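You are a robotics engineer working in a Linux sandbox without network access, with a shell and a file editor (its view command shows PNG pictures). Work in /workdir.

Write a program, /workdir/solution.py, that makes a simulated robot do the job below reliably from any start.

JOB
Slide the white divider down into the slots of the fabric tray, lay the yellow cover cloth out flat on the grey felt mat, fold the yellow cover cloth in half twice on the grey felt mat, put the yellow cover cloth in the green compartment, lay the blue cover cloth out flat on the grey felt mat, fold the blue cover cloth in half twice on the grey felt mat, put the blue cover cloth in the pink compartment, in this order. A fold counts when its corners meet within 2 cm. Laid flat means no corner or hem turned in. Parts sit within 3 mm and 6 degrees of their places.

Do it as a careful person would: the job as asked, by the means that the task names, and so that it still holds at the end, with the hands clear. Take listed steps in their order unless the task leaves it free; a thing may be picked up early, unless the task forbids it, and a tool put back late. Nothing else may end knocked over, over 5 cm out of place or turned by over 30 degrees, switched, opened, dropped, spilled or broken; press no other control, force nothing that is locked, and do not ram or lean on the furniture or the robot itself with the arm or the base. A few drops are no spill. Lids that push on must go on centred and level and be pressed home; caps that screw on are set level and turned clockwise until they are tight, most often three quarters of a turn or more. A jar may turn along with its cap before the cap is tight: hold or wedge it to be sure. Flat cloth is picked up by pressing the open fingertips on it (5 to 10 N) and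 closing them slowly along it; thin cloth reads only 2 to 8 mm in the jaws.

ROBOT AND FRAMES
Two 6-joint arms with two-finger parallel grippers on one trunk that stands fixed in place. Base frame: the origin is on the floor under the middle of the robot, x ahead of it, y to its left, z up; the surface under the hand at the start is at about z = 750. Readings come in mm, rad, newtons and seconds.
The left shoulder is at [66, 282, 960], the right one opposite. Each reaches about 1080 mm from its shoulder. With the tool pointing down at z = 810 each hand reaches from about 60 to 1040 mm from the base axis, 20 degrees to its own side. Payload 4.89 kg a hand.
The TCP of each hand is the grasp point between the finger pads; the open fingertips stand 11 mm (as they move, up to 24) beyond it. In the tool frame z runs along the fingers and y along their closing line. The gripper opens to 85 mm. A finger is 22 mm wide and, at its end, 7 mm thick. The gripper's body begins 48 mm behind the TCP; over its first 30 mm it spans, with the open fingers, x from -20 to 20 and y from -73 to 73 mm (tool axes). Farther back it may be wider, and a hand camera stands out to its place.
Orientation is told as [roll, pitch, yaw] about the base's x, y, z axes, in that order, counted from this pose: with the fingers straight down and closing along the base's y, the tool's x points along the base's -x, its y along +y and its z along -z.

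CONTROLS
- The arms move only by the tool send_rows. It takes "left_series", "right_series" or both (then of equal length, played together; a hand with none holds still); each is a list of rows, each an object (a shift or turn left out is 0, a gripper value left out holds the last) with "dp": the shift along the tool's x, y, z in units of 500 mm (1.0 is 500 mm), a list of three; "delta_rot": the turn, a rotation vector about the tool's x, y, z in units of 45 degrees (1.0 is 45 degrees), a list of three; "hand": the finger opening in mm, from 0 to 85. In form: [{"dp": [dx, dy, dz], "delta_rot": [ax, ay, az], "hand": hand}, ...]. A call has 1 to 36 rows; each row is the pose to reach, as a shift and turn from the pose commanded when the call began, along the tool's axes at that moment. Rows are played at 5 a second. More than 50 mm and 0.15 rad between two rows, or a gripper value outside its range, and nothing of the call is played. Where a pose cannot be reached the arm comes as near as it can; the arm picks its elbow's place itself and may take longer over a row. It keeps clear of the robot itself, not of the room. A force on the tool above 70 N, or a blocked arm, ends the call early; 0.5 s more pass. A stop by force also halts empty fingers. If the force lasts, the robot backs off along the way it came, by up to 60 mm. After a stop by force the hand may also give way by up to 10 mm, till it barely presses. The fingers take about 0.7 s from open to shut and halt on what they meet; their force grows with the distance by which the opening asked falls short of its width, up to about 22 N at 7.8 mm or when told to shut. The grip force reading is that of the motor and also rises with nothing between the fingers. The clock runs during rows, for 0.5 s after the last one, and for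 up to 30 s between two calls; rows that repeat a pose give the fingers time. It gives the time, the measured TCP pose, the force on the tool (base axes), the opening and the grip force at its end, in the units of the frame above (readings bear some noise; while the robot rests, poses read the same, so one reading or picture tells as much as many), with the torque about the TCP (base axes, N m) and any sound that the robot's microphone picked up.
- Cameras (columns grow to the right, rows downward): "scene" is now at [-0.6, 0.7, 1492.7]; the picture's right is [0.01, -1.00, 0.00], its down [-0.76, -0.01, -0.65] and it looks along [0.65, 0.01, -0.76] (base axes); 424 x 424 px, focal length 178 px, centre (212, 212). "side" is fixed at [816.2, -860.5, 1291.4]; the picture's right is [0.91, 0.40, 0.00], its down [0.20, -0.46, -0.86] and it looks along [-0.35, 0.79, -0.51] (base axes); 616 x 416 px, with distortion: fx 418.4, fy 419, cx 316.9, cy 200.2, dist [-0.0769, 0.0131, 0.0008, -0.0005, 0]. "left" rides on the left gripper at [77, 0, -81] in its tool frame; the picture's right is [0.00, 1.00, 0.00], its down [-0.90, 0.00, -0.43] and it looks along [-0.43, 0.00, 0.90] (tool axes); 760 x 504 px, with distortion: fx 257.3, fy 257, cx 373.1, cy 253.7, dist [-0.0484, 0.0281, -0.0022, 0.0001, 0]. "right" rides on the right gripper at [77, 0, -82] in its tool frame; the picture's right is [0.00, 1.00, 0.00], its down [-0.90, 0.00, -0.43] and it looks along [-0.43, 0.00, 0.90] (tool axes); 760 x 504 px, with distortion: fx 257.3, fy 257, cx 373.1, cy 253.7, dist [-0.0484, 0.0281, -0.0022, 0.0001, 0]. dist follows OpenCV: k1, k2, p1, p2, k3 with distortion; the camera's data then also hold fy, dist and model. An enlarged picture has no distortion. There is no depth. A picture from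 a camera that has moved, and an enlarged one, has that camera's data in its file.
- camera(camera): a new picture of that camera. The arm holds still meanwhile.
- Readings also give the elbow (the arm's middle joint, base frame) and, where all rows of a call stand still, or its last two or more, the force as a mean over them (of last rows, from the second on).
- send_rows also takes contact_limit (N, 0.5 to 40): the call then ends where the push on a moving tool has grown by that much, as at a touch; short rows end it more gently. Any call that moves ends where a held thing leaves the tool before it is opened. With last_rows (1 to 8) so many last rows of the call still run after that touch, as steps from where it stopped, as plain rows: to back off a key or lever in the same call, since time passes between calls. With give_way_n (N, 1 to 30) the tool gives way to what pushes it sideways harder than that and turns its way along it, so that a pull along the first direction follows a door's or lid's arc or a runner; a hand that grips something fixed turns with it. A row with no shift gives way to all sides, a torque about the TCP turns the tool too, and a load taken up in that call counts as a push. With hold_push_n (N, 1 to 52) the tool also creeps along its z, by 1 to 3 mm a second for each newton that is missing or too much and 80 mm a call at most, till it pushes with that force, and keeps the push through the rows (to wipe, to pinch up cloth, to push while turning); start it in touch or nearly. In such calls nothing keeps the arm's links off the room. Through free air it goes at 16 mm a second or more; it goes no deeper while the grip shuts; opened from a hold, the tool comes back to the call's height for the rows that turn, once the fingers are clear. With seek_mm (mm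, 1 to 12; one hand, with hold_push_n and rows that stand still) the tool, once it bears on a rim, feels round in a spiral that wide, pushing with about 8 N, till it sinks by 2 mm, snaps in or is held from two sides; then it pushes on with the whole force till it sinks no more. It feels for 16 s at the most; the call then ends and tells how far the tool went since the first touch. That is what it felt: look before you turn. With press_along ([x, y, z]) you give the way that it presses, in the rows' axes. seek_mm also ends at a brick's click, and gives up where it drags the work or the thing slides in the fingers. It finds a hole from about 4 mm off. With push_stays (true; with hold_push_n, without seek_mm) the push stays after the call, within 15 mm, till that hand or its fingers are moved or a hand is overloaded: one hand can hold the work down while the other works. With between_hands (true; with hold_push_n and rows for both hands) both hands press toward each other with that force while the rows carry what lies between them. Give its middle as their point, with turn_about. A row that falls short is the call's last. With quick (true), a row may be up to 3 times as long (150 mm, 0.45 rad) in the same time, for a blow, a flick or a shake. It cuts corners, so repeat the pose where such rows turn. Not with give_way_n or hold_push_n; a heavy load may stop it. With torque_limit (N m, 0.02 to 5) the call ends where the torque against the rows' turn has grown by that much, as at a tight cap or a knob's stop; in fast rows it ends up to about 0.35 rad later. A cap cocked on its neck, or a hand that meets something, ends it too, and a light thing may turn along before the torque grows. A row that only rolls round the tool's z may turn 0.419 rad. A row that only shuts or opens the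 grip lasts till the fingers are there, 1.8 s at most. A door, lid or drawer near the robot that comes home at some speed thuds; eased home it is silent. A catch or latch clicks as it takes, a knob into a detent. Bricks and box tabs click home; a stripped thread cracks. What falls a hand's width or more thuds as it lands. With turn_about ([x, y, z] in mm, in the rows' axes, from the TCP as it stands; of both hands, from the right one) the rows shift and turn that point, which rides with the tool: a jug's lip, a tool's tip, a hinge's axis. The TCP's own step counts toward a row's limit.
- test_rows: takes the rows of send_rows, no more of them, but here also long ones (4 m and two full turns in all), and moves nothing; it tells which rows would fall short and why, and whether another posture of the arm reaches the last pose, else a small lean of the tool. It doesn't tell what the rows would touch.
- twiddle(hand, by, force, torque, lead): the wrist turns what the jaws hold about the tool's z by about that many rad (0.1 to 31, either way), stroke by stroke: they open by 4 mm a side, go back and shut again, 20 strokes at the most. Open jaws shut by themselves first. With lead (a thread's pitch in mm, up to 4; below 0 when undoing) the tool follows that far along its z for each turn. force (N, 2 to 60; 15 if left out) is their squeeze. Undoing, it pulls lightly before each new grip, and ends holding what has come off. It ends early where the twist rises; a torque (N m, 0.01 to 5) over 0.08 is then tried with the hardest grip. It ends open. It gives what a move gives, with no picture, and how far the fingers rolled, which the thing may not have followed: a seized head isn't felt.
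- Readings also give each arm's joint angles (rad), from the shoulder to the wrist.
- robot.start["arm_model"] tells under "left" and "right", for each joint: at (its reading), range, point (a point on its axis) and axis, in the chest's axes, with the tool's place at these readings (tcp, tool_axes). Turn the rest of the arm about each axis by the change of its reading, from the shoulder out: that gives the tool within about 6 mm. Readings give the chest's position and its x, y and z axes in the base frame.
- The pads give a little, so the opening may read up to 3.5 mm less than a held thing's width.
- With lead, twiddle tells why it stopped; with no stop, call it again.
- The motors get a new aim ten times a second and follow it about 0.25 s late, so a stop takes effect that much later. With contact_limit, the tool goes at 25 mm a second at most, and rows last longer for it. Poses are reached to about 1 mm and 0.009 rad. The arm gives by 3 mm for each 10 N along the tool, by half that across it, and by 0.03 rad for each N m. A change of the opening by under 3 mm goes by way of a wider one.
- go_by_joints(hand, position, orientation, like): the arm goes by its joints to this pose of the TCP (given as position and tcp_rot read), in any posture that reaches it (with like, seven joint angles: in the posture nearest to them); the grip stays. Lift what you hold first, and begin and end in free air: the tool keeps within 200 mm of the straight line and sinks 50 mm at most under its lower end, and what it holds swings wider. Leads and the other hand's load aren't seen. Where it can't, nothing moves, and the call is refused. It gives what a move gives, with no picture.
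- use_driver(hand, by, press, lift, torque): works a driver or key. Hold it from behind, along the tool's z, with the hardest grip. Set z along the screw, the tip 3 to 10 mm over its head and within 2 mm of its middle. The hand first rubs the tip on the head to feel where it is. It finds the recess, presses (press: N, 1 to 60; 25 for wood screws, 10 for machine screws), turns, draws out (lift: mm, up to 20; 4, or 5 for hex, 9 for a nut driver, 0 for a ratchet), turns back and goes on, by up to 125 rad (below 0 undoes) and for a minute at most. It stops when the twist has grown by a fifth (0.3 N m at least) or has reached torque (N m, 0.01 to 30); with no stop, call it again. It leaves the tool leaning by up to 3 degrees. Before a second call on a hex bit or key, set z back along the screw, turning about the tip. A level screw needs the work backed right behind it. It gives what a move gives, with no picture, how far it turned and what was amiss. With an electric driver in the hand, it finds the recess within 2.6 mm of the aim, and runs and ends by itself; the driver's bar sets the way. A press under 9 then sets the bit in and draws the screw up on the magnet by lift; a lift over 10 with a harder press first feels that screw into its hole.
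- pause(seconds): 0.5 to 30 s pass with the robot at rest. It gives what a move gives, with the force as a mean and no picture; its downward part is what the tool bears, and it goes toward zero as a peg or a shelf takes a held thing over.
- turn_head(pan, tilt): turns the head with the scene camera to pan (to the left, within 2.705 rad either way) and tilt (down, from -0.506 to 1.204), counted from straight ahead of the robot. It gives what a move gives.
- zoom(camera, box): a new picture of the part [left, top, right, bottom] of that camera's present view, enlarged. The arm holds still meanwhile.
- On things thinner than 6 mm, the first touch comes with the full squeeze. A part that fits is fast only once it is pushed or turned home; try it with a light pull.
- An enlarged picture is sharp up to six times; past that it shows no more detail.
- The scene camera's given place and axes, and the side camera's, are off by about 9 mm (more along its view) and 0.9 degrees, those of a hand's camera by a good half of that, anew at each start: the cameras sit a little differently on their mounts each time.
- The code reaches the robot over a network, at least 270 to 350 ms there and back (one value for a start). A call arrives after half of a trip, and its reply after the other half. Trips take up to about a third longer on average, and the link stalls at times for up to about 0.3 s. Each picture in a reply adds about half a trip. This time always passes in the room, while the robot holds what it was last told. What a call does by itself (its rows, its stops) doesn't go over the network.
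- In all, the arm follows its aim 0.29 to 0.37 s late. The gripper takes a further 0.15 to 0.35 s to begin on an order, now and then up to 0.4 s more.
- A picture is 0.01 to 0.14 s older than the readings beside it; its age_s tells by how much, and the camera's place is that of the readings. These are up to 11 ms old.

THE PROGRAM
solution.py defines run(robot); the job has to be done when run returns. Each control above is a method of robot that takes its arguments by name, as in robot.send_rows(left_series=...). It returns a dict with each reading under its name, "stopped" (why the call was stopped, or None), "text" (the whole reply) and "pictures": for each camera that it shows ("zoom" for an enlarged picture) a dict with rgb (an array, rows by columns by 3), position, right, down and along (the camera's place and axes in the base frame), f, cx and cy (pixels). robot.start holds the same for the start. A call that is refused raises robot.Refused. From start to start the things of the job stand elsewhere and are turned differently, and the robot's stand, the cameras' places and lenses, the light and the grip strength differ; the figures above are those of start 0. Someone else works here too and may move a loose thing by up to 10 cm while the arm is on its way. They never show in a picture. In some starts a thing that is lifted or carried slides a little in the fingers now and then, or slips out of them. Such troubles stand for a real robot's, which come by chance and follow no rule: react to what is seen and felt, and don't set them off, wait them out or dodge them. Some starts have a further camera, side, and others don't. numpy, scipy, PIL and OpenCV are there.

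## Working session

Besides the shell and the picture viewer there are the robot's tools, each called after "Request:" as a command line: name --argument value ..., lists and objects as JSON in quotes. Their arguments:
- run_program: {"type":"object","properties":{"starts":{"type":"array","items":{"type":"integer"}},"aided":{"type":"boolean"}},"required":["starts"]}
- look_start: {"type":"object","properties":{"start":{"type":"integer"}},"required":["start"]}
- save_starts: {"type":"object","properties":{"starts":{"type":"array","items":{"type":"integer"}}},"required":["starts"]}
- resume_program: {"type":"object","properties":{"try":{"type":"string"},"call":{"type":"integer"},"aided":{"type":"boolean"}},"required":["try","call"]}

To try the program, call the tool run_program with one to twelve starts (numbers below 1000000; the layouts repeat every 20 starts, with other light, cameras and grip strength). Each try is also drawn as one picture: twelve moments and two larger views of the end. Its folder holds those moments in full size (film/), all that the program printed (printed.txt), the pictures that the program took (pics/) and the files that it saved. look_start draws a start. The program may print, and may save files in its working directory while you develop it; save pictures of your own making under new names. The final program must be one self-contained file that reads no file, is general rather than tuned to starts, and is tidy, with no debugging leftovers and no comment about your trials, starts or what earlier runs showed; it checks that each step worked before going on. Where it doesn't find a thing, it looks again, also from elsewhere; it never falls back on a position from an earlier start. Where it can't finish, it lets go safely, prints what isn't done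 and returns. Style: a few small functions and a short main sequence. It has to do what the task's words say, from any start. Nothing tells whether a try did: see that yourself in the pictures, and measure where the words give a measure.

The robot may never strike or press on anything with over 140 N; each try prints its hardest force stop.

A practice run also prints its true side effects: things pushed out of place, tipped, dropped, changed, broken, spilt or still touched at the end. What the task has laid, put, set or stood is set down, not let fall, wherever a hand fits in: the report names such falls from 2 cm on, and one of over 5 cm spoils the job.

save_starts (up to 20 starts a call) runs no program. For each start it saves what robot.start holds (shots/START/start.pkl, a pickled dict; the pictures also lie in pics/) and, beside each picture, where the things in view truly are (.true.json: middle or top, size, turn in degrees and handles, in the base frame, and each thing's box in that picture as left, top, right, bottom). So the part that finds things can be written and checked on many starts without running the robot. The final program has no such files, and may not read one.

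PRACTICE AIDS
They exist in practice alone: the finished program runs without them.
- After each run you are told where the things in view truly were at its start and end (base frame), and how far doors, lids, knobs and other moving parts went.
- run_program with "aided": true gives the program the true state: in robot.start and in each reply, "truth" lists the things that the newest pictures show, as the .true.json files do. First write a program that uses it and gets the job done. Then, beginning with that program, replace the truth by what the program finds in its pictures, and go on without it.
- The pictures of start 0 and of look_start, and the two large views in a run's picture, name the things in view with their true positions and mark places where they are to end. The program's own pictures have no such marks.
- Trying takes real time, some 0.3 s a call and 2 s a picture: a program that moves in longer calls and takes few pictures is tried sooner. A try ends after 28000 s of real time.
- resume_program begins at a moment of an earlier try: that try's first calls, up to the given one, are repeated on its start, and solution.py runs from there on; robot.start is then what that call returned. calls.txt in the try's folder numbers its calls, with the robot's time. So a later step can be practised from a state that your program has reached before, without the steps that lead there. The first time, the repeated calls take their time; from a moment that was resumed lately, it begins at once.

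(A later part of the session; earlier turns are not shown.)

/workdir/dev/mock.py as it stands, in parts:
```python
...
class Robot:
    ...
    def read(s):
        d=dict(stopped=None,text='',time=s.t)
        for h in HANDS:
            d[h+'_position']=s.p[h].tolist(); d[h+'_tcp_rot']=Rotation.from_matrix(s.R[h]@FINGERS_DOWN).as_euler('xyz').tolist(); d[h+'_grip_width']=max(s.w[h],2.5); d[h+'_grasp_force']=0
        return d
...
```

```bash
cd /workdir && cat dev/hooks.py; cat dev/b1.py; ls runs/119_start44; cat dev/pick.py; cat dev/t.sh; cat dev/restore.py
```

```text
# ======================= development only =======================
import os, time, pickle, json, functools
_T0 = time.time()
_LOG = open("log.txt", "w", buffering=1)
_S = dict(now=0, n=0, reply=None, view=None, pic=0, step="")


def log(*a):
    print(f"{_S['now']:5.0f} #{_S['n']}", *a, file=_LOG)


def start_no():
    return int(os.getcwd().rsplit("start", 1)[1].split("_")[0])


def run_no():
    return int(os.path.basename(os.getcwd()).split("_")[0])


def truth(name):
    for t in (_S["reply"] or {}).get("truth") or []:
        if t["name"].startswith(name):
            return t


class Logged:
    """Robot wrapper that logs every stop and refusal."""
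    def __init__(self, robot):
        self._r = robot; self.start = robot.start; self.Refused = robot.Refused
    def __getattr__(self, name):
        f = getattr(self._r, name)
        def call(**kw):
            _S["n"] += 1
            r = f(**kw)
            _S["now"] = r.get("time", _S["now"])
            if name in ("zoom", "camera"):
                _S["reply"] = r
            if name == "test_rows":
                _S["test"] = r["text"]
            else:
                extra = [l for l in r["text"].split("\n") if not l.startswith(("time", "left_", "right_", "chest", "head", "left joints", "right joints"))]
                if r.get("stopped") or (extra and name not in ("camera", "zoom")):
                    txt = ' | '.join(extra)
                    if "as much as was asked" not in txt and (r.get("stopped") or not txt.startswith("stops so far") or "|" in txt):
                        log(f"!! {txt[:120]} w={r['left_grip_width']},{r['right_grip_width']}")
            return r
        return call


def guarded(fn):
    def run(robot):
        import traceback
        try:
            fn(Logged(robot))
            log("END")
        except Exception:
            log("EXC", traceback.format_exc())
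    return run


def picture(view, region, tag, marks=(), tc=None, size=460):
    plan = Plan(view, region, region.size[0] / size)
    im = np.ascontiguousarray(np.clip(plan.rgb, 0, 255).astype(np.uint8)[:size, :size, ::-1])
    def px(p):
        q = (region.local(p) + region.size / 2) / plan.step
        return int(round(q[1])), int(round(q[0]))
    for c in marks:
        cv2.line(im, px(c.tip), px(c.tip + 16 * c.inward), (255, 255, 0), 1)
        cv2.putText(im, f"{trueness(c):.1f}", px(c.tip - 14 * c.inward + [3, -10]), 0, 0.45, (255, 255, 0), 1)
    for i, p in enumerate([] if tc is None else tc):
        cv2.circle(im, px(p[:2]), 4, (255, 0, 255), 1)
    _S["pic"] += 1
    cv2.putText(im, f"{start_no()}.{_S['pic']} {tag}", (4, 20), 0, 0.7, (0, 0, 255), 2)
    cv2.imwrite(f"v{_S['pic']:02d}.jpg", im, [cv2.IMWRITE_JPEG_QUALITY, 93])


def wrapped(name, after=None, before=None, owner=None):
    fn = getattr(owner, name) if owner else globals()[name]
    @functools.wraps(fn)
    def w(*a, **k):
        if before: before(*a, **k)
        r = fn(*a, **k)
        if after: after(r, *a, **k)
        return r
    setattr(owner, name, w) if owner else globals().__setitem__(name, w)


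def rnd(x, n=0):
    return str(np.round(x, n).astype(int if n == 0 else float).tolist()).replace(" ", "")


def _seen(o, eyes, colour, near=None, z=None):
    t = truth(colour); tc = None if t is None else np.array(t["own_corners"])
    box = fit_box(o, 0); A = area(o) / CLOTH_SIDE ** 2; step = _S["step"]
    msg = f"SEEN v{_S['pic'] + 1} {colour} after {step} A={A:.2f}"
    if A > 0.8:
        q = quad_of(o); msg += f" sh{rnd(distance(q[:, None], o).min(1))} {rnd(distance(q, np.roll(q, 1, 0)))}"
    elif step in ("fold1", "fold2", "stow"):
        msg += f" box{rnd(box.size)} around{rnd(Box.around(o, 0).size)} short{rnd(shortfalls(o, box.corners))} dent{box.outside(o).min():.0f}"
    if t:
        D = distance(tc[:, None], tc)
        msg += f" | open {t['lies_open']} top {t['top_z']:.0f}"
        if step == "fold1":
            loc = np.c_[box.facing(0).local(tc[:, :2]), tc[:, 2] - 754]
            msg += f" GAPS {rnd(np.sort(np.diag(np.roll(D, 1, 1)))[:2])} {rnd(loc[np.argsort(loc[:, 0])])}"
        elif step in ("fold2", "stow"): msg += f" SPREAD {D.max():.0f} flat{distance(tc[:, None, :2], tc[:, :2]).max():.0f} {rnd(tc - [*tc[:, :2].mean(0), 750])}"
        elif A > 0.8:
            q = quad_of(o); order = distance(q[:, None], tc[:, :2]).argmin(1)
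            msg += f" err{rnd(distance(q, tc[order, :2]))} z{rnd(tc[order, 2] - 754)}"
    log(msg)
    small = step in ("fold2", "stow") and A < 0.35
    region = square(o.mean(0), 240, 756) if small else square(eyes.mat.centre if eyes.mat.outside(o.mean(0)) < 0 else o.mean(0), 460, 756)
    picture(_S["view"], region, f"{step} {A:.2f}", [] if step in ("fold1", "fold2", "stow") else corners_of(o), tc)
    with open(f"v{_S['pic']:02d}.pkl", "wb") as f:
        pickle.dump(dict(o=o, tc=tc, step=step, colour=colour), f)


def _step(tag):
    return lambda *a, **k: _S.update(step=tag)


def tried(name, tag=None):
    fn = globals()[name]
    @functools.wraps(fn)
    def w(*a, **k):
        if tag: _S["step"] = tag
        if _S["now"] > LIMIT: raise Failed("dev time limit")
        try:
            r = fn(*a, **k)
        except Mishap as e:
            log("MISHAP", name, str(e)[:70], "w", a[0].opening("left"), a[0].opening("right"))
            if tag in ("fold1", "fold2", "stow"): log("RESULT", tag, False)
            raise
        if tag in ("fold1", "fold2", "stow"): log("RESULT", tag, True)
        return r
    globals()[name] = w


def _pinched(ok, arms, poses, *a, **k):
    log("PINCH", _S["step"], *[f"{h[0]}{rnd(p.pos[:2])}y{p.angles[2]:.0f}o{p.grip:.0f} w{arms.opening(h)} g{arms.readings[h + '_grasp_force']:.0f}" for h, p in poses.items()])


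LIMIT = 1e9
wrapped("zoom", lambda v, *a, **k: _S.update(view=v), owner=Eyes)
wrapped("find_cloth", _seen)
wrapped("pinch", _pinched)
wrapped("stretch", lambda g, arms: log(f"STRETCH {g:.0f} w", arms.opening("left"), arms.opening("right")))
for _n, _t in (("draw", "draw"), ("smooth", "iron"), ("spread", "spread"), ("fold_once", "fold1"), ("fold_again", "fold2"), ("stow", "stow")):
    tried(_n, _t)
tried("take_corners"); tried("clamp"); tried("straddle"); tried("hand_over"); tried("insert"); tried("take_from_stand")
wrapped("lay_flat", before=_step("start"), after=lambda *a, **k: log("FLAT"))
wrapped("find_tray", lambda t, eyes, *a: log("TRAY", rnd(t.centre, 1), round(t.yaw, 2), "mat", rnd(eyes.mat.centre, 1), round(eyes.mat.z, 1), "true", (truth("fabric") or {}).get("centre")))
wrapped("find_stand", lambda s, *a: log("STAND", rnd(s.centre, 1), round(s.yaw, 1), rnd(s.size, 1), "true", [(truth("white") or {}).get(k) for k in ("centre", "yaw")]))
wrapped("held_offset", lambda o, arms, *a: log("OFFSET", rnd(o, 1), "w", arms.opening("right")))
wrapped("slide_in", lambda r, arms, hand, slot, aside: log("SLID", r, rnd(arms.pose(hand).pos - slot.pos, 1), arms.readings[hand + "_contact_force"]))
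wrapped("divider_is_home", lambda r, *a: log("HOME", r))
wrapped("give_up", before=lambda *a: log("GIVEUP", __import__("traceback").format_exc()[-400:].replace("\n", " | ")))


def keep(view, tag):
    im = np.ascontiguousarray(view.rgb[..., ::-1]); h, w = im.shape[:2]; m = min(h, w)
    im = cv2.resize(im[(h - m) // 2:(h + m) // 2, (w - m) // 2:(w + m) // 2], (460, 460))
    _S["pic"] += 1
    cv2.putText(im, f"{start_no()}.{_S['pic']} {tag}", (4, 20), 0, 0.7, (0, 0, 255), 2)
    cv2.imwrite(f"v{_S['pic']:02d}.jpg", im)



def _divider(d, eyes, near):
    t = truth("white") or {}
    log("DIVIDER", rnd(d.centre, 1), round(d.yaw, 1), rnd(d.size, 1), "true", {k: t.get(k) for k in ("centre", "yaw", "size")})
    keep(_S["view"], "divider")


def _stowed(o, eyes, colour, floor):
    if o is None:
        return log("STOWED none")
    _S["step"] = "stow"; _seen(o, eyes, colour)
    log("STOWED out", round(floor.outside(o).max()), "centre", rnd(floor.facing(0).local(o.mean(0))))


def _plan(r, arms, eyes, tray, left, right, size):
    if r is None and abs(wrap(90 - bearing(left.tip - right.tip))) < 105:
        log("NOPLAN", rnd(left.tip), rnd(right.tip), _S.pop("test", "hands/walls")[:160].replace("\n", "|"))
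    elif r:
        log("PAIR", rnd(left.tip), rnd(right.tip), "turn", round(wrap(90 - bearing(left.tip - right.tip))), "over" if across(left.tip - right.tip) @ (_S["mid"] - left.tip) < 0 else "keep")
    _S.pop("test", None)


wrapped("find_divider", _divider)
wrapped("stowed_outline", _stowed)
wrapped("plan_spread", _plan)
wrapped("straddle", lambda r, arms, hand, d, along: log("STRADDLE", hand, along, "w", arms.opening(hand)))
wrapped("hand_over", lambda r, arms, hand, d: log("HANDED w", arms.opening(hand)))
wrapped("put_on_mat", lambda r, arms, mat, hand: log("ONMAT z", round(arms.pose(hand).pos[2], 1), "w", arms.opening(hand)))
wrapped("clamp", lambda r, arms, places, yaw: log("CLAMP w", arms.opening("left"), arms.opening("right"), "yaw", round(yaw, 1)))
wrapped("find_cloth", lambda o, *a, **k: _S.update(mid=o.mean(0)), before=lambda eyes, colour, *a: _S.update(colour=colour))
wrapped("corner_below", lambda c, eyes, colour, near, way: log("BELOW", rnd(c - near)))
wrapped("fold_again", before=lambda arms, eyes, colour, o: log("OVERHANG", round(eyes.brink - fit_box(o, 0).facing(0).point([-fit_box(o, 0).facing(0).size[0] / 2, 0])[0])))

LIMIT = 600
if start_no() % 2:
    CLOTHS = dict(reversed(CLOTHS.items()))
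if start_no() == 36:
    def _drop(r, arms, eyes, hand, tray):
        if not _S.get("dropped"):
            _S["dropped"] = True
            arms.move({hand: Pose(np.array([780.0 if arms.pose(hand).pos[0] < 630 else 490.0, -490, 835]), np.array([25.0, 0, 15]))})
            arms.move({hand: Pose(grip=30)}, rest=3); arms.move({hand: Pose(grip=0)}, rest=3)
            raise Mishap("forced drop")
    wrapped("take_from_stand", _drop)
run = guarded(run)
calls.txt
film
film.png
log.txt
pics
printed.txt
solution.py
v01.jpg
v01.pkl
v02.jpg
v02.pkl
v03.jpg
v03.pkl
v04.jpg
v04.pkl
v05.jpg
v05.pkl
v06.jpg
v06.pkl
v07.jpg
v07.pkl
v08.jpg
v08.pkl
v09.jpg
v09.pkl
v10.jpg
v10.pkl
v11.jpg
v11.pkl
v12.jpg
v12.pkl
v13.jpg
v13.pkl
import sys, glob, cv2, numpy as np
# pick.py SIZE COLS file...
size, cols = int(sys.argv[1]), int(sys.argv[2])
ims=[cv2.imread(f) for f in sys.argv[3:]]
ims=[cv2.resize(i,(size,int(size*ims[0].shape[0]/ims[0].shape[1])),interpolation=cv2.INTER_AREA) for i in ims]
ims+=[np.zeros_like(ims[0])]*(-len(ims)%cols)
cv2.imwrite("dev/m.png",np.vstack([np.hstack(ims[i:i+cols]) for i in range(0,len(ims),cols)]))
#!/bin/bash
# t.sh 'FILES' 'dict(...), dict(...)' : one parameter set for each of the next runs
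cd /workdir; N=$(ls runs | tail -1 | cut -c1-3); echo "BASE = $((10#$N + 1))
PARAMS = [$2]" > dev/p.py; dev/build.sh dev/restore.py $(for f in $1; do echo dev/$f.py; done) dev/p.py

import glob
from PIL import Image

def load_picture(path):
    d = json.load(open(path[:-3] + "json")); d["rgb"] = np.asarray(Image.open(path).convert("RGB"))
    return d

def restored_eyes(arms, run):
    folder = f"/workdir/runs/{run}"
    eyes = Eyes.__new__(Eyes); eyes.arms, eyes.robot = arms, arms and arms.robot
    cache = folder + "/eyes.pkl"
    if not os.path.exists(cache):
        mat = find_mat(View(load_picture(folder + "/pics/000_scene.png"))); mounts, gains = {}, {}
        for hand in HANDS:
            pics = [load_picture(f) for f in sorted(glob.glob(f"{folder}/pics/*_{hand}.png"))[1:6]]
            mounts[hand], mat = fit_mount(pics, mat)
            grey = np.median(Plan(View(pics[-1], mounts[hand]), mat.sized(300, 300), step=4.0).rgb.reshape(-1, 3), axis=0)
            gains[hand] = grey.mean() / grey
        pickle.dump((mounts, gains, tuple(mat)), open(cache, "wb"))
    eyes.mounts, eyes.gains, mat = pickle.load(open(cache, "rb")); eyes.mat = Box(*mat)
    eyes.brink = 405.5
    return eyes


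def snap(arms, camera, box, tag):
    im = np.ascontiguousarray(np.asarray(arms.robot.zoom(camera=camera, box=list(box))["pictures"]["zoom"]["rgb"])[..., ::-1])
    h, w = im.shape[:2]; m = min(h, w)
    im = cv2.resize(im[(h - m) // 2:(h + m) // 2, (w - m) // 2:(w + m) // 2], (460, 460))
    _S["pic"] += 1
    cv2.putText(im, f"{start_no()}.{_S['pic']} {tag}", (4, 20), 0, 0.7, (0, 0, 255), 2)
    cv2.imwrite(f"v{_S['pic']:02d}.jpg", im)


def side_snap(arms, point, half, tag):
    if "side" not in _S:
        _S["side"] = View(load_picture(glob.glob(f"/workdir/runs/03*_start{start_no()}/pics/000_side.png")[0]))
    v = _S["side"]; c = v.pixels(np.array(point, float)); r = half * v.focal[0] / distance(point, v.pos)
    snap(arms, "side", [int(c[0] - 1.48 * r), int(c[1] - r), int(c[0] + 1.48 * r), int(c[1] + r)], tag)


def saved_outline(run, number):
    return pickle.load(open(f"/workdir/runs/{run}/v{number:02d}.pkl", "rb"))["o"]
```

```bash
cd /workdir && python3 dev/pick.py 380 4 runs/119_start28/v12.jpg runs/119_start28/v13.jpg runs/119_start30/v14.jpg runs/119_start30/v15.jpg runs/119_start37/v10.jpg runs/119_start37/v11.jpg runs/119_start38/v08.jpg runs/119_start38/v09.jpg runs/119_start39/v10.jpg runs/119_start39/v11.jpg runs/119_start44/v08.jpg runs/119_start44/v09.jpg; python3 -c "
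import json,glob
f=glob.glob('/workdir/shots/*/pics/*scene.true.json')+glob.glob('/workdir/shots/*/*.true.json')
print(f[:2]); print(open(f[0]).read()[:3000])"
```

```text
['/workdir/shots/3/pics/000_scene.true.json', '/workdir/shots/8/pics/000_scene.true.json']
{"time_s": 0.0, "things": [{"name": "white divider", "centre": [711.0, -483.0, 779.0], "size": [174.0, 5.0, 46.0], "yaw": 28.0, "tilt": 0, "foot_top_z": [756.0, 802.0], "box": [281, 177, 311, 206]}, {"name": "yellow cover cloth", "centre": [556.0, 307.0, 767.0], "corners": [[502.0, 205.0, 758.0], [600.0, 181.0, 751.0], [583.0, 376.0, 781.0], [540.0, 397.0, 751.0]], "top_z": 800.0, "own_corners": [[517.0, 301.0, 752.0], [540.0, 397.0, 751.0], [505.0, 247.0, 774.0], [600.0, 181.0, 751.0]], "lies_open": 0.27, "box": [98, 214, 154, 243]}, {"name": "grey felt mat", "top": [625.0, -15.0, 754.0], "size": [380.0, 380.0], "yaw": -90.0}, {"name": "green compartment", "top": [723.0, -315.0, 757.0], "size": [172.0, 169.0], "yaw": -90.0}, {"name": "blue cover cloth", "centre": [750.0, 308.0, 766.0], "corners": [[645.0, 335.0, 751.0], [785.0, 182.0, 751.0], [859.0, 296.0, 753.0], [708.0, 385.0, 751.0]], "top_z": 803.0, "own_corners": [[645.0, 335.0, 751.0], [712.0, 268.0, 751.0], [785.0, 182.0, 751.0], [804.0, 389.0, 751.0]], "lies_open": 0.35, "box": [112, 176, 158, 210]}, {"name": "pink compartment", "top": [544.0, -315.0, 757.0], "size": [172.0, 169.0], "yaw": -90.0}, {"name": "fabric tray", "centre": [633.0, -315.0, 770.0], "size": [188.0, 364.0, 40.0], "yaw": -90.0, "tilt": 0, "foot_top_z": [750.0, 790.0], "box": [238, 176, 298, 242]}, {"name": "slotted stand", "centre": [711.0, -483.0, 760.0], "size": [40.0, 90.0, 20.0], "yaw": -62.0, "tilt": 0, "foot_top_z": [750.0, 770.0], "box": [284, 187, 301, 202]}, {"name": "light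 switch rocker", "centre": [1036.0, 200.0, 1143.0], "handles": [[1036.0, 200.0, 1123.0]], "moves": "turns", "axis": [0.0, -1.0, 0.0], "pivot": [1037.0, 200.0, 1143.0], "now": 7.0, "shut_open": [-7.0, 7.0], "box": [137, 74, 150, 88]}]}
```

View /workdir/dev/m.png

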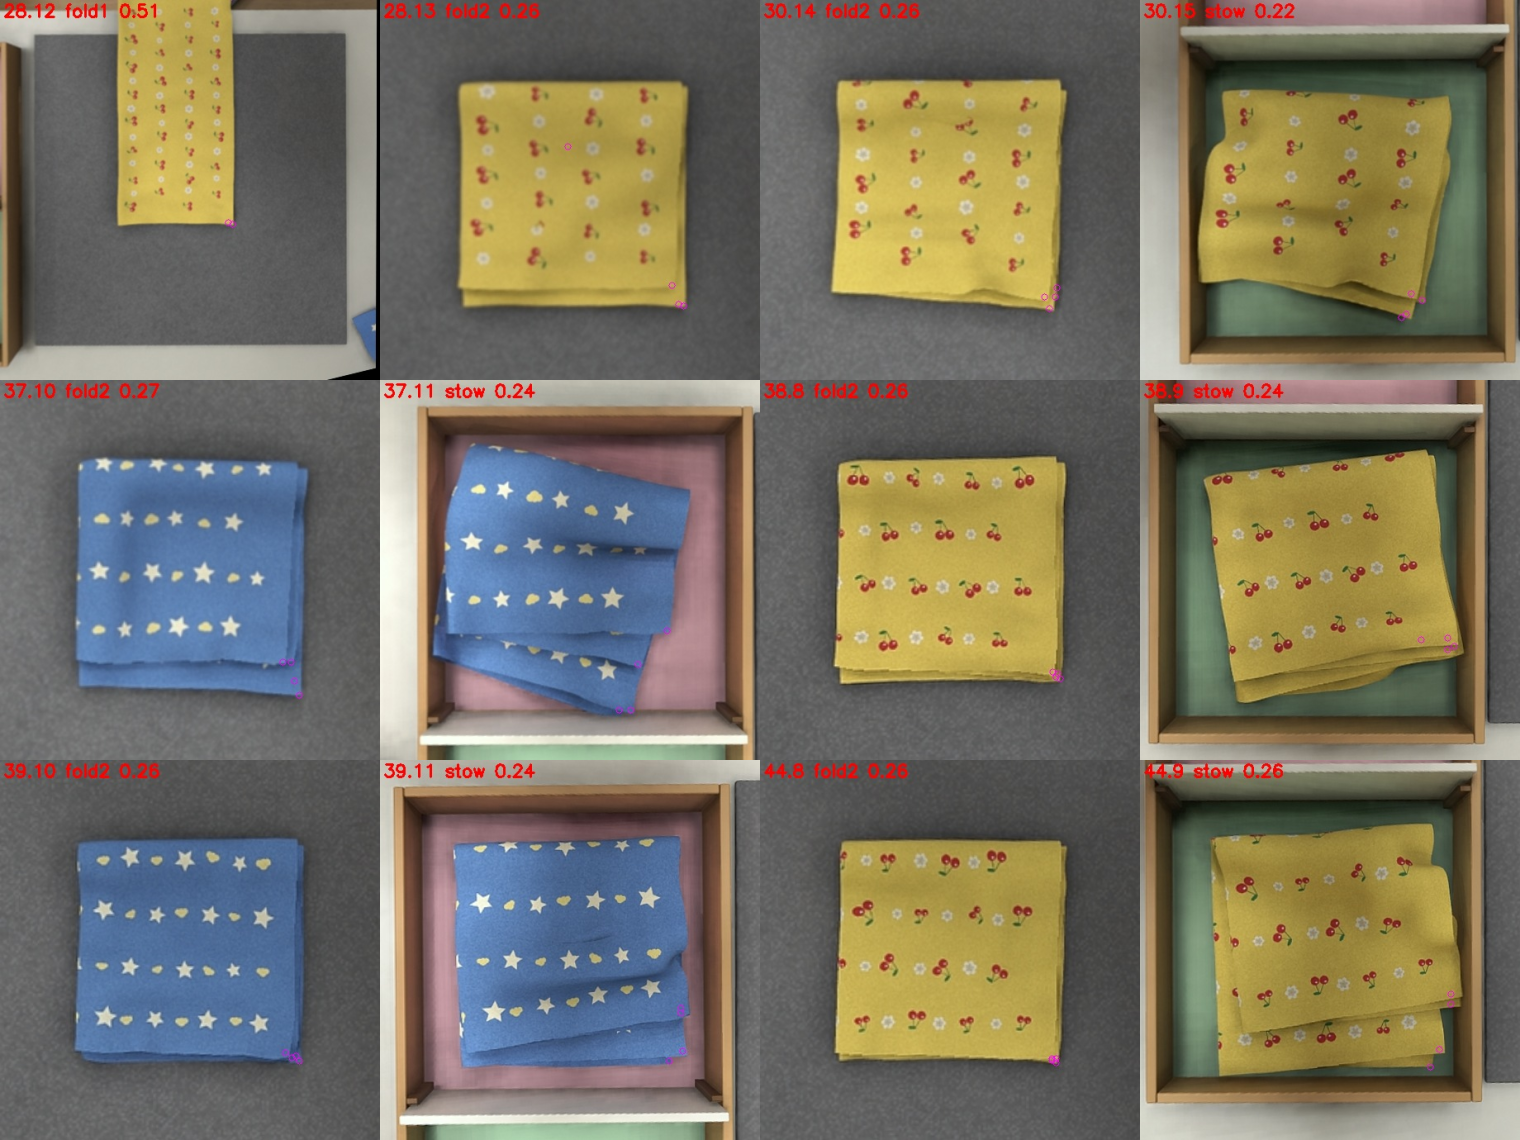

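```bash
cd /workdir && ls -lt dev/*.py | head -30; for r in runs/10[5-9]* runs/11[0-8]*; do echo "== $r"; grep -E "SPREAD|PINCH|MISHAP|PARAM|CLAMP" $r/log.txt | cut -c1-230; done
```

```text
-rw-r--r-- 1 agent agent 66595 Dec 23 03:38 dev/lib.py
-rw-r--r-- 1 agent agent   531 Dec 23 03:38 dev/b1.py
-rw-r--r-- 1 agent agent   318 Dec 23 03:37 dev/ik4.py
-rw-r--r-- 1 agent agent   589 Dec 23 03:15 dev/t_stow.py
-rw-r--r-- 1 agent agent    36 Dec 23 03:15 dev/p.py
-rw-r--r-- 1 agent agent   429 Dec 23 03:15 dev/k1.py
-rw-r--r-- 1 agent agent  2957 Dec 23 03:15 dev/mock.py
-rw-r--r-- 1 agent agent  1977 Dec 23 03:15 dev/restore.py
-rw-r--r-- 1 agent agent  9324 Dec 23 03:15 dev/hooks.py
-rw-r--r-- 1 agent agent   576 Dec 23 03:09 dev/f1s.py
-rw-r--r-- 1 agent agent  1001 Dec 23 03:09 dev/te2.py
-rw-r--r-- 1 agent agent  2310 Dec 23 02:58 dev/pairs2.py
-rw-r--r-- 1 agent agent   616 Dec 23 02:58 dev/pairs.py
-rw-r--r-- 1 agent agent  3289 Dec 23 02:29 dev/c7.py
-rw-r--r-- 1 agent agent  2921 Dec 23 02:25 dev/c6.py
-rw-r--r-- 1 agent agent  2398 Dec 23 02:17 dev/c5.py
-rw-r--r-- 1 agent agent  3120 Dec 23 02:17 dev/c3.py
-rw-r--r-- 1 agent agent  3628 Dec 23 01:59 dev/c4.py
-rw-r--r-- 1 agent agent   245 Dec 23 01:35 dev/ik3.py
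-rw-r--r-- 1 agent agent  6649 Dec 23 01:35 dev/c0.py
-rw-r--r-- 1 agent agent   613 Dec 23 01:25 dev/c2.py
-rw-r--r-- 1 agent agent   535 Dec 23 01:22 dev/c1.py
-rw-r--r-- 1 agent agent   851 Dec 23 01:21 dev/te.py
-rw-r--r-- 1 agent agent   484 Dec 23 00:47 dev/f1.py
-rw-r--r-- 1 agent agent  1029 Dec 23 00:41 dev/u4.py
-rw-r--r-- 1 agent agent  1529 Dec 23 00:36 dev/u3.py
-rw-r--r-- 1 agent agent  1736 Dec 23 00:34 dev/tips.py
-rw-r--r-- 1 agent agent  2119 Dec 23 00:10 dev/u2.py
-rw-r--r-- 1 agent agent   598 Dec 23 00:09 dev/col2.py
-rw-r--r-- 1 agent agent  1166 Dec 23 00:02 dev/brief.py
== runs/105_start29
    0 #0 PARAMS {}
  425 #11 MISHAP stow a pose was out of reach w 2.1 2.5
== runs/106_start29
    0 #0 PARAMS {'END': 1}
  438 #15 SEEN v4 yellow after stow A=0.30 box[214,213] around[221,221] short[1,34,0,46] dent-86 | open 0.3 top 823 SPREAD 199 flat199 [[-95,32,10],[-92,32,13],[94,-31,8],[93,-34,12]]
== runs/107_start29
    0 #0 PARAMS {'END': -1, 'INSET': 20}
  438 #15 SEEN v4 yellow after stow A=0.29 box[180,148] around[186,155] short[2,1,1,23] dent-31 | open 0.25 top 782 SPREAD 51 flat51 [[-30,14,8],[8,-5,8],[16,-7,8],[5,-2,17]]
== runs/108_start29
    0 #0 PARAMS {}
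  416 #6 SEEN v1 yellow after stow A=0.34 box[213,149] around[241,159] short[23,11,60,22] dent-45 | open 0.35 top 797 SPREAD 205 flat205 [[115,2,5],[44,14,5],[-70,3,1],[-89,-19,-1]]
  460 #21 SEEN v5 yellow after stow A=0.34 box[229,198] around[267,235] short[20,30,0,27] dent-99 | open 0.33 top 814 SPREAD 176 flat170 [[62,-20,39],[-12,74,8],[53,7,56],[-103,-60,8]]
== runs/109_start29
    0 #0 PARAMS {'TEST': True}
  449 #45 SEEN v4 yellow after stow A=0.29 box[178,148] around[185,170] short[0,2,1,1] dent-23 | open 0.28 top 773 SPREAD 21 flat20 [[2,9,8],[4,6,8],[6,-11,14],[-10,-4,17]]
== runs/110_start29
    0 #0 PARAMS {'into': 'pink', 'PIN': 34, 'WIDE': 46}
  439 #16 SEEN v4 yellow after stow A=0.25 box[141,139] around[151,142] short[7,3,1,6] dent-6 | open 0.28 top 772 SPREAD 21 flat19 [[0,10,8],[2,6,8],[4,-10,15],[-7,-6,18]]
== runs/111_start29
    0 #0 PARAMS {'SHORT': True, 'PIN': 32, 'WIDE': 44, 'THICK': 3.8, 'PUSH': 8}
== runs/112_start29
    0 #0 PARAMS {'SHORT': True, 'PIN': 32, 'WIDE': 44, 'THICK': 4.5, 'PUSH': 8, 'INSET_R': 30, 'INSET': 15}
== runs/113_start29
    0 #0 PARAMS {'SHORT': True, 'PIN': 45, 'WIDE': 57, 'THICK': 3.8, 'PUSH': 8}
== runs/114_start29
    0 #0 PARAMS {'SHORT': True, 'PIN': 38, 'WIDE': 50, 'THICK': 3.8, 'PUSH': 8, 'GRIP': 8}
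== runs/115_start29
    0 #0 PARAMS {}
  437 #13 SEEN v2 yellow after stow A=0.22 box[143,149] around[173,152] short[2,1,17,7] dent-37 | open 0.21 top 813 SPREAD 60 flat59 [[24,20,20],[-7,-18,8],[-21,-18,8],[5,17,23]]
== runs/116_start29
    0 #0 PARAMS {}
  417 #6 PINCH stow r[536,-91]y44o56 w3.5 g9
  433 #12 PINCH stow l[540,24]y-46o56 w3.2 g5
  461 #23 SEEN v3 yellow after stow A=0.40 box[183,179] around[185,185] short[3,3,6,11] dent-24 | open 0.25 top 791 SPREAD 18 flat13 [[4,2,8],[2,2,9],[2,-2,17],[-9,-2,20]]
== runs/117_start29
    0 #0 PARAMS {'MODE': 'edge', 'DEPTHS': {'left': 16, 'right': 15}}
  417 #6 PINCH stow r[536,-91]y44o56 w3.5 g9
  435 #13 PINCH stow l[538,27]y-46o56 w3.1 g7
  450 #20 SEEN v2 yellow after stow A=0.24 box[138,135] around[143,138] short[1,2,1,3] dent-3 | open 0.25 top 768 SPREAD 9 flat4 [[0,2,5],[2,0,6],[1,1,10],[-2,-2,13]]
  493 #34 SEEN v5 yellow after stow A=0.28 box[179,173] around[185,182] short[0,1,16,6] dent-41 | open 0.26 top 784 SPREAD 19 flat15 [[6,5,8],[-1,5,9],[-1,-2,15],[-3,-7,19]]
== runs/118_start31
    0 #0 PARAMS {'secs': 90}
  272 #10 PINCH spread l[769,129]y40o60 w2.5 g12 r[758,-124]y-47o60 w2.6 g8
```

```bash
cd /workdir && cat dev/c3.py; echo ------; cat dev/c5.py; echo ------; cat dev/c6.py; echo -----; cat dev/c7.py; cat dev/k1.py; cat dev/build.sh dev/last.sh; ls runs/104_start29; grep -n "" runs/104_start29/calls.txt | tail -20 | cut -c1-150
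```

```text
PIN, WIDE, INSET, END, THICK, PUSH = 30.0, 42.0, 16.0, 1, 5.5, 6.0

def scoop(arms, pins, yaw, end, z):
    def jaws(w, grip=None):
        tilt = -end * min(np.degrees(np.arcsin(THICK / (w + 7))), 13)
        poses = {}
        for h in HANDS:
            a = clamping(h, yaw, tilt); n = tool_axes(a)[:, 1]; n = n * np.sign(n[:2] @ heading(yaw)) * end
            poses[h] = tips_at(pins[h], z, a, w).shifted(n * w / 2)._replace(grip=w if grip is None else grip)
        return poses
    first = jaws(WIDE)
    arms.move(raised(first, 80)); arms.move_exactly(raised(first, 20), 1.5); arms.move(raised(first, 3), speed=80)
    widths = [WIDE] * 3 + list(np.arange(WIDE - 6, 11, -6)) + [10] * 4
    grips = widths[1:-4] + [GRIP] * 5
    off = {h: arms.commanded[h].pos - first[h].pos for h in HANDS}
    arms.play({h: [jaws(w, g)[h].shifted(off[h]) for w, g in zip(widths, grips)] for h in HANDS}, hold_push_n=PUSH,
              press_along=(-tool_axes(first["left"].angles)[2]).tolist() if SHARED else [0, 0, 1])
    log("SCOOP", [arms.opening(h) for h in HANDS], [arms.readings[h + "_grasp_force"] for h in HANDS])

SHARED = False

def stow(arms, eyes, colour, outline, floor):
    mat = eyes.mat
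    box = fit_box(outline, mat.z).facing(0); u, v = box.axes
    span = box.size[1] - 2 * INSET
    yaw = floor.facing(0).yaw
    scoop(arms, {h: box.point([END * (box.size[0] / 2 - PIN), s * span / 2]) for h, s in OUTWARD.items()}, box.yaw, END, mat.z + THICK + 2)
    grip = np.mean([fingertips(arms.commanded[h]._replace(grip=0))[:2] for h in HANDS], axis=0)
    hang = box.size[0] - PIN + 5
    probe(arms, eyes, "pinched")

    def swung(toe, z, yaw, t, up=0, lean=0):
        run, height = np.interp(t, [0, 0.3, 0.6, 1], [hang, 0.84 * hang, 0.58 * hang, 0.12 * hang]), np.interp(t, [0, 0.3, 0.6, 1], [12, 0.42 * hang, 0.68 * hang, hang + 2])
        tilt = lean if END > 0 else 10 + 25 * t
        return {h: tips_at(toe + END * run * heading(yaw) + s * span / 2 * heading(yaw + 90), z + height + up, clamping(h, yaw, tilt)) for h, s in OUTWARD.items()}

    toe, goal = grip - END * hang * u, floor.centre - END * (HALF_SIDE / 2 + 3) * heading(yaw)
    arms.follow([swung(toe, mat.z, box.yaw, t, lean=-13 * (1 - t)) for t in eased(10)])
    arms.move(swung(toe, mat.z, box.yaw, 1, 60), swung(goal + END * 10 * heading(yaw), FLOOR_Z, yaw, 1, 60), speed=110, rest=3)
    probe(arms, eyes, "hanging")
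    arms.move(swung(goal + END * 10 * heading(yaw), FLOOR_Z, yaw, 1, 10), swung(goal, FLOOR_Z, yaw, 1), speed=60)
    arms.follow([swung(goal, FLOOR_Z, yaw, 1 - t, lean=12 * t) for t in eased(12)])
    probe(arms, eyes, "laid")
    arms.let_go(HANDS, 30)
    return find_cloth(eyes, colour, floor.centre, FLOOR_Z + 8)

tried("stow", "stow")

@guarded
def run(robot):
    P = PARAMS[run_no() - BASE]; log("PARAMS", P); globals().update(P)
    arms = Arms(robot); eyes = restored_eyes(arms, "093_start29"); mat = eyes.mat; colour = _S["colour"] = "yellow"
    tray = Box(np.array([633.4, -314.8]), TRAY_SIZE, 0.2, FLOOR_Z)
    stow(arms, eyes, colour, saved_outline("104_start29", 9), floor_of(tray, CLOTHS[colour]))
------

INSET, END = 18.0, -1
WAY_IN = [(-28, 188, 40), (-24, 146, 36), (30, 128, 30), (72, 95, 24), (105, 50, 16), (130, 14, 8)]

def stow(arms, eyes, colour, outline, floor):
    mat = eyes.mat
    box = fit_box(outline, mat.z).facing(0); u, v = box.axes
    span = box.size[1] - INSET - INSET_R
    box = box._replace(centre=box.point([0, (INSET_R - INSET) / 2]))
    floor = floor.facing(0)
    def held(xy, z, yaw, tilt):
        return {h: tips_at(xy + s * span / 2 * heading(yaw + 90), z, clamping(h, yaw, tilt), GRIP) for h, s in OUTWARD.items()}
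    def inside(d, h, tilt):
        return held(floor.point([floor.size[0] / 2 - d, 0]), floor.z + h, floor.yaw, tilt)
    if TEST:
        for d, h in ((-40, 190), (-28, 188), (-24, 146), (30, 128), (72, 95), (105, 50)):
            log("REACH", d, h, [t for t in (15, 25, 32, 40, 48) if arms.can_reach(inside(130, 150, t), inside(d, h, t))])
    scoop(arms, {h: box.point([PIN - box.size[0] / 2, s * span / 2]) for h, s in OUTWARD.items()}, box.yaw, END, mat.z + THICK + 2)
    grip = np.mean([fingertips(arms.commanded[h]._replace(grip=0))[:2] for h in HANDS], axis=0)
    probe(arms, eyes, "pinched")
    arms.follow([held(grip + np.interp(t, [0, 0.3, 0.6, 1], [0, 18, 48, 100]) * u, mat.z + np.interp(t, [0, 0.3, 0.6, 1], [12, 50, 80, 125]), box.yaw, 12 + 26 * t) for t in eased(10)])
    if SHORT:
        arms.move(held(grip + 110 * u, mat.z + 150, box.yaw, 40), speed=120, rest=2)
        return probe(arms, eyes, "hanging")
    arms.move(held(grip + 110 * u, mat.z + 190, box.yaw, 40), inside(*WAY_IN[0]), speed=120, rest=3)
    probe(arms, eyes, "hanging")
    arms.move(inside(*WAY_IN[1]), speed=70)
    way = np.array(WAY_IN[1:], float)
    arms.follow([inside(*(np.interp(t * (len(way) - 1), range(len(way)), c) for c in way.T)) for t in eased(18)])
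    probe(arms, eyes, "laid")
    arms.let_go(HANDS, 30)
    return find_cloth(eyes, colour, floor.centre, FLOOR_Z + 8)

TEST = SHORT = False
INSET_R, GRIP = 18, 0
tried("stow", "stow")

@guarded
def run(robot):
    P = PARAMS[run_no() - BASE]; log("PARAMS", P); globals().update(P)
    arms = Arms(robot); eyes = restored_eyes(arms, "093_start29"); mat = eyes.mat; colour = _S["colour"] = "yellow"
    tray = Box(np.array([633.4, -314.8]), TRAY_SIZE, 0.2, FLOOR_Z)
    stow(arms, eyes, colour, saved_outline(*P.get("saved", ("104_start29", 9))), floor_of(tray, P.get("into", "green")))
------

PIN, WIDE, THICK, PUSH, GRIP, OFF = 32.0, 44.0, 4.5, 8.0, 0, 0
WAY_IN = [(-28, 192, 30), (-24, 148, 30), (30, 128, 28), (72, 95, 24), (105, 50, 16), (130, 14, 8)]
HAND = "right"

def lean(yaw, tilt):
    return Rotation.from_euler("ZX", [yaw - 90 * OUTWARD[HAND], OUTWARD[HAND] * tilt], degrees=True).as_euler("xyz", degrees=True)

def scoop(arms, pin, yaw, z):
    def jaws(w, grip=None):
        a = lean(yaw, min(np.degrees(np.arcsin(THICK / (w + 7))), 13))
        n = tool_axes(a)[:, 1]; n = -n * np.sign(n[:2] @ heading(yaw))
        return tips_at(pin, z, a, w).shifted(n * w / 2)._replace(grip=w if grip is None else grip)
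    first = {HAND: jaws(WIDE)}
    arms.move({**raised(first, 80), other(HAND): parked(other(HAND))}); arms.move_exactly(raised(first, 20), 1.5); arms.move(raised(first, 3), speed=80)
    widths = [WIDE] * 3 + list(np.arange(WIDE - 6, 11, -6)) + [10] * 4
    grips = widths[1:-4] + [GRIP] * 5
    arms.play({HAND: [jaws(w, g).shifted(3 * UP) for w, g in zip(widths, grips)]}, hold_push_n=PUSH)
    log("SCOOP", arms.opening(HAND))

def probe(arms, eyes, tag):
    keep(eyes.zoom(HAND, [173, 60, 573, 460]), tag)
    t = truth(_S["colour"]); tip = fingertips(arms.pose(HAND)._replace(grip=arms.opening(HAND)))
    log("PROBE", tag, "tip", rnd(tip - [0, 0, 754]), t and rnd(np.array(t["own_corners"]) - [0, 0, 754]), "w", arms.opening(HAND))

def stow(arms, eyes, colour, outline, floor):
    mat = eyes.mat
    box = fit_box(outline, mat.z).facing(0); u, v = box.axes
    floor = floor.facing(0)
    def held(xy, z, yaw, tilt):
        return {HAND: tips_at(xy, z, lean(yaw, tilt), GRIP)}
    def inside(d, h, tilt):
        return held(floor.point([floor.size[0] / 2 - d, OFF]), floor.z + h, floor.yaw, tilt)
    scoop(arms, box.point([PIN - box.size[0] / 2, OFF]), box.yaw, mat.z + THICK + 2)
    grip = fingertips(arms.commanded[HAND]._replace(grip=0))[:2]
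    arms.follow([held(grip + np.interp(t, [0, 0.3, 0.6, 1], [0, 18, 48, 100]) * u, mat.z + np.interp(t, [0, 0.3, 0.6, 1], [12, 50, 80, 125]), box.yaw, 12 + 18 * t) for t in eased(10)])
    arms.move(held(grip + 110 * u, mat.z + 195, box.yaw, 30), inside(*WAY_IN[0]), speed=140, rest=2)
    probe(arms, eyes, "hanging")
    arms.move(inside(*WAY_IN[1]), speed=70)
    way = np.array(WAY_IN[1:], float)
    arms.follow([inside(*(np.interp(t * (len(way) - 1), range(len(way)), c) for c in way.T)) for t in eased(16)])
    arms.let_go([HAND], 30)
    return find_cloth(eyes, colour, floor.centre, FLOOR_Z + 8)

tried("stow", "stow")

@guarded
def run(robot):
    P = PARAMS[run_no() - BASE]; log("PARAMS", P); globals().update(P)
    arms = Arms(robot); eyes = restored_eyes(arms, "093_start29"); mat = eyes.mat; colour = _S["colour"] = "yellow"
    tray = Box(np.array([633.4, -314.8]), TRAY_SIZE, 0.2, FLOOR_Z)
    stow(arms, eyes, colour, saved_outline(*P.get("saved", ("104_start29", 9))), floor_of(tray, P.get("into", "green")))
-----

DEPTHS, OPENING, MODE = dict(left=19.0, right=15.0), 56.0, "lift"
WAY_IN = [(-28, 198, 40), (-24, 156, 36), (30, 136, 30), (76, 100, 24), (110, 52, 16), (138, 14, 8)]

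def cornerwise(hand, yaw, tilt=0.0, splay=SPLAY):
    turn = Rotation.from_euler("ZYX", [yaw, -tilt, -OUTWARD[hand] * splay], degrees=True) * Rotation.from_euler("z", -45 * OUTWARD[hand], degrees=True)
    return turn.as_euler("xyz", degrees=True)

def take_corners(arms, mat, box):
    at = {h: box.point(box.size / 2 * [-1, s]) + DEPTHS[h] * inward_for(h, box.yaw) for h, s in OUTWARD.items()}
    arms.move({"left": tips_at(at["left"] + [0, 110], mat.z + 120, cornerwise("left", box.yaw, 0, 0), OPENING)})
    pinch(arms, {"right": tips_at(at["right"], mat.z + 5, cornerwise("right", box.yaw, 0, 0), OPENING)}, lift=2)
    arms.move({"right": tips_at(at["right"], mat.z + 8, cornerwise("right", box.yaw, 0, 22))}, speed=40)
    pinch(arms, {"left": tips_at(at["left"], mat.z + 5, cornerwise("left", box.yaw, 0, 0), OPENING)}, lift=2)
    arms.move({h: tips_at(at[h], mat.z + 8, cornerwise(h, box.yaw)) for h in HANDS}, speed=40)
    return at

def stow(arms, eyes, colour, outline, floor):
    mat = eyes.mat
    box = fit_box(outline, mat.z).facing(0); u, v = box.axes
    floor = floor.facing(0)
    at = take_corners(arms, mat, box); shape = cornerwise
    probe(arms, eyes, "pinched")
    if MODE == "edge":
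        shift = np.array([EDGE - OVERHANG - box.point([-box.size[0] / 2, 0])[0], 0])
        arms.move({h: tips_at(at[h] + shift, mat.z + 6, cornerwise(h, box.yaw)) for h in HANDS}, speed=70)
        arms.let_go(HANDS, 30)
        box = fit_box(find_cloth(eyes, colour, box.centre + shift), mat.z).facing(0); u, v = box.axes
        log("NEAR", rnd(box.point([-box.size[0] / 2, 0])), box.yaw)
        at = clamp(arms, eyes, box); shape = clamping
    grip = (at["left"] + at["right"]) / 2
    spread = (at["left"] - at["right"]) @ box.axes.T / 2
    def held(xy, z, yaw, tilt):
        return {h: tips_at(xy + s * spread @ [heading(yaw), heading(yaw + 90)], z, shape(h, yaw, tilt)) for h, s in OUTWARD.items()}
    def inside(d, h, tilt):
        return held(floor.point([floor.size[0] / 2 - d, 0]), floor.z + h, floor.yaw, tilt)
    low = 46 if MODE == "edge" else 0
    arms.follow([held(grip + np.interp(t, [0, 0.3, 0.6, 1], [0, 18, 48, 105]) * u, mat.z + np.interp(t, [0, 0.3, 0.6, 1], [8, 50, 84, 130]), box.yaw, low + (38 - low) * t) for t in eased(10)])
    arms.move(held(grip + 115 * u, mat.z + 200, box.yaw, 40), inside(*WAY_IN[0]), speed=140, rest=2)
    probe(arms, eyes, "hanging")
    arms.move(inside(*WAY_IN[1]), speed=70)
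    way = np.array(WAY_IN[1:], float)
    arms.follow([inside(*(np.interp(t * (len(way) - 1), range(len(way)), c) for c in way.T)) for t in eased(16)])
    arms.let_go(HANDS, 28)
    return find_cloth(eyes, colour, floor.centre, FLOOR_Z + 8)

tried("stow", "stow")

@guarded
def run(robot):
    P = PARAMS[run_no() - BASE]; log("PARAMS", P); globals().update(P)
    arms = Arms(robot); eyes = restored_eyes(arms, "093_start29"); mat = eyes.mat; colour = _S["colour"] = "yellow"
    tray = Box(np.array([633.4, -314.8]), TRAY_SIZE, 0.2, FLOOR_Z)
    stow(arms, eyes, colour, saved_outline(*P.get("saved", ("104_start29", 9))), floor_of(tray, P.get("into", "green")))

@guarded
def run(robot):
    P = PARAMS[run_no() - BASE]; log("PARAMS", P); globals().update(P)
    arms = Arms(robot); eyes = restored_eyes(arms, f"093_start{start_no()}"); colour = _S["colour"] = "yellow"
    tray = Box(np.array([633.4, -314.8]), TRAY_SIZE, 0.2, FLOOR_Z)
    globals().update(LIMIT=robot.start["time"] + P["secs"])
    with suppress(Failed):
        lay_flat(arms, eyes, tray, colour, eyes.mat.centre, False)
#!/bin/bash
cd /workdir; cat src/[1-8]*.py dev/hooks.py "$@" > solution.py; python3 -m py_compile solution.py
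#!/bin/bash
# last.sh N SIZE COLS : logs and pictures of the last N runs
cd /workdir; D=$(ls -d runs/* | tail -$1); for d in $D; do echo $d; grep -v "END" $d/log.txt | cut -c7-220; done; python3 dev/pick.py $2 $3 $(for d in $D; do ls $d/v*.jpg; done); date
calls.txt
film
film.png
log.txt
pics
printed.txt
solution.py
v01.jpg
v01.pkl
v02.jpg
v03.jpg
v04.jpg
v05.jpg
v06.jpg
v07.jpg
v08.jpg
v09.jpg
v09.pkl
v10.jpg
v11.jpg
v11.pkl
155:155 383.6 s zoom
156:156 385.5 s send_rows
157:157 385.8 s zoom
158:158 389.3 s send_rows
159:159 395.9 s send_rows
160:160 396.2 s zoom
161:161 402.6 s send_rows
162:162 404.0 s send_rows
163:163 405.1 s send_rows
164:164 406.5 s send_rows
165:165 410.2 s send_rows
166:166 414.0 s send_rows
167:167 419.7 s send_rows
168:168 420.1 s zoom
169:169 423.0 s send_rows
170:170 427.2 s send_rows
171:171 433.8 s send_rows
172:172 435.9 s send_rows
173:173 442.4 s send_rows
174:174 442.7 s zoom
```

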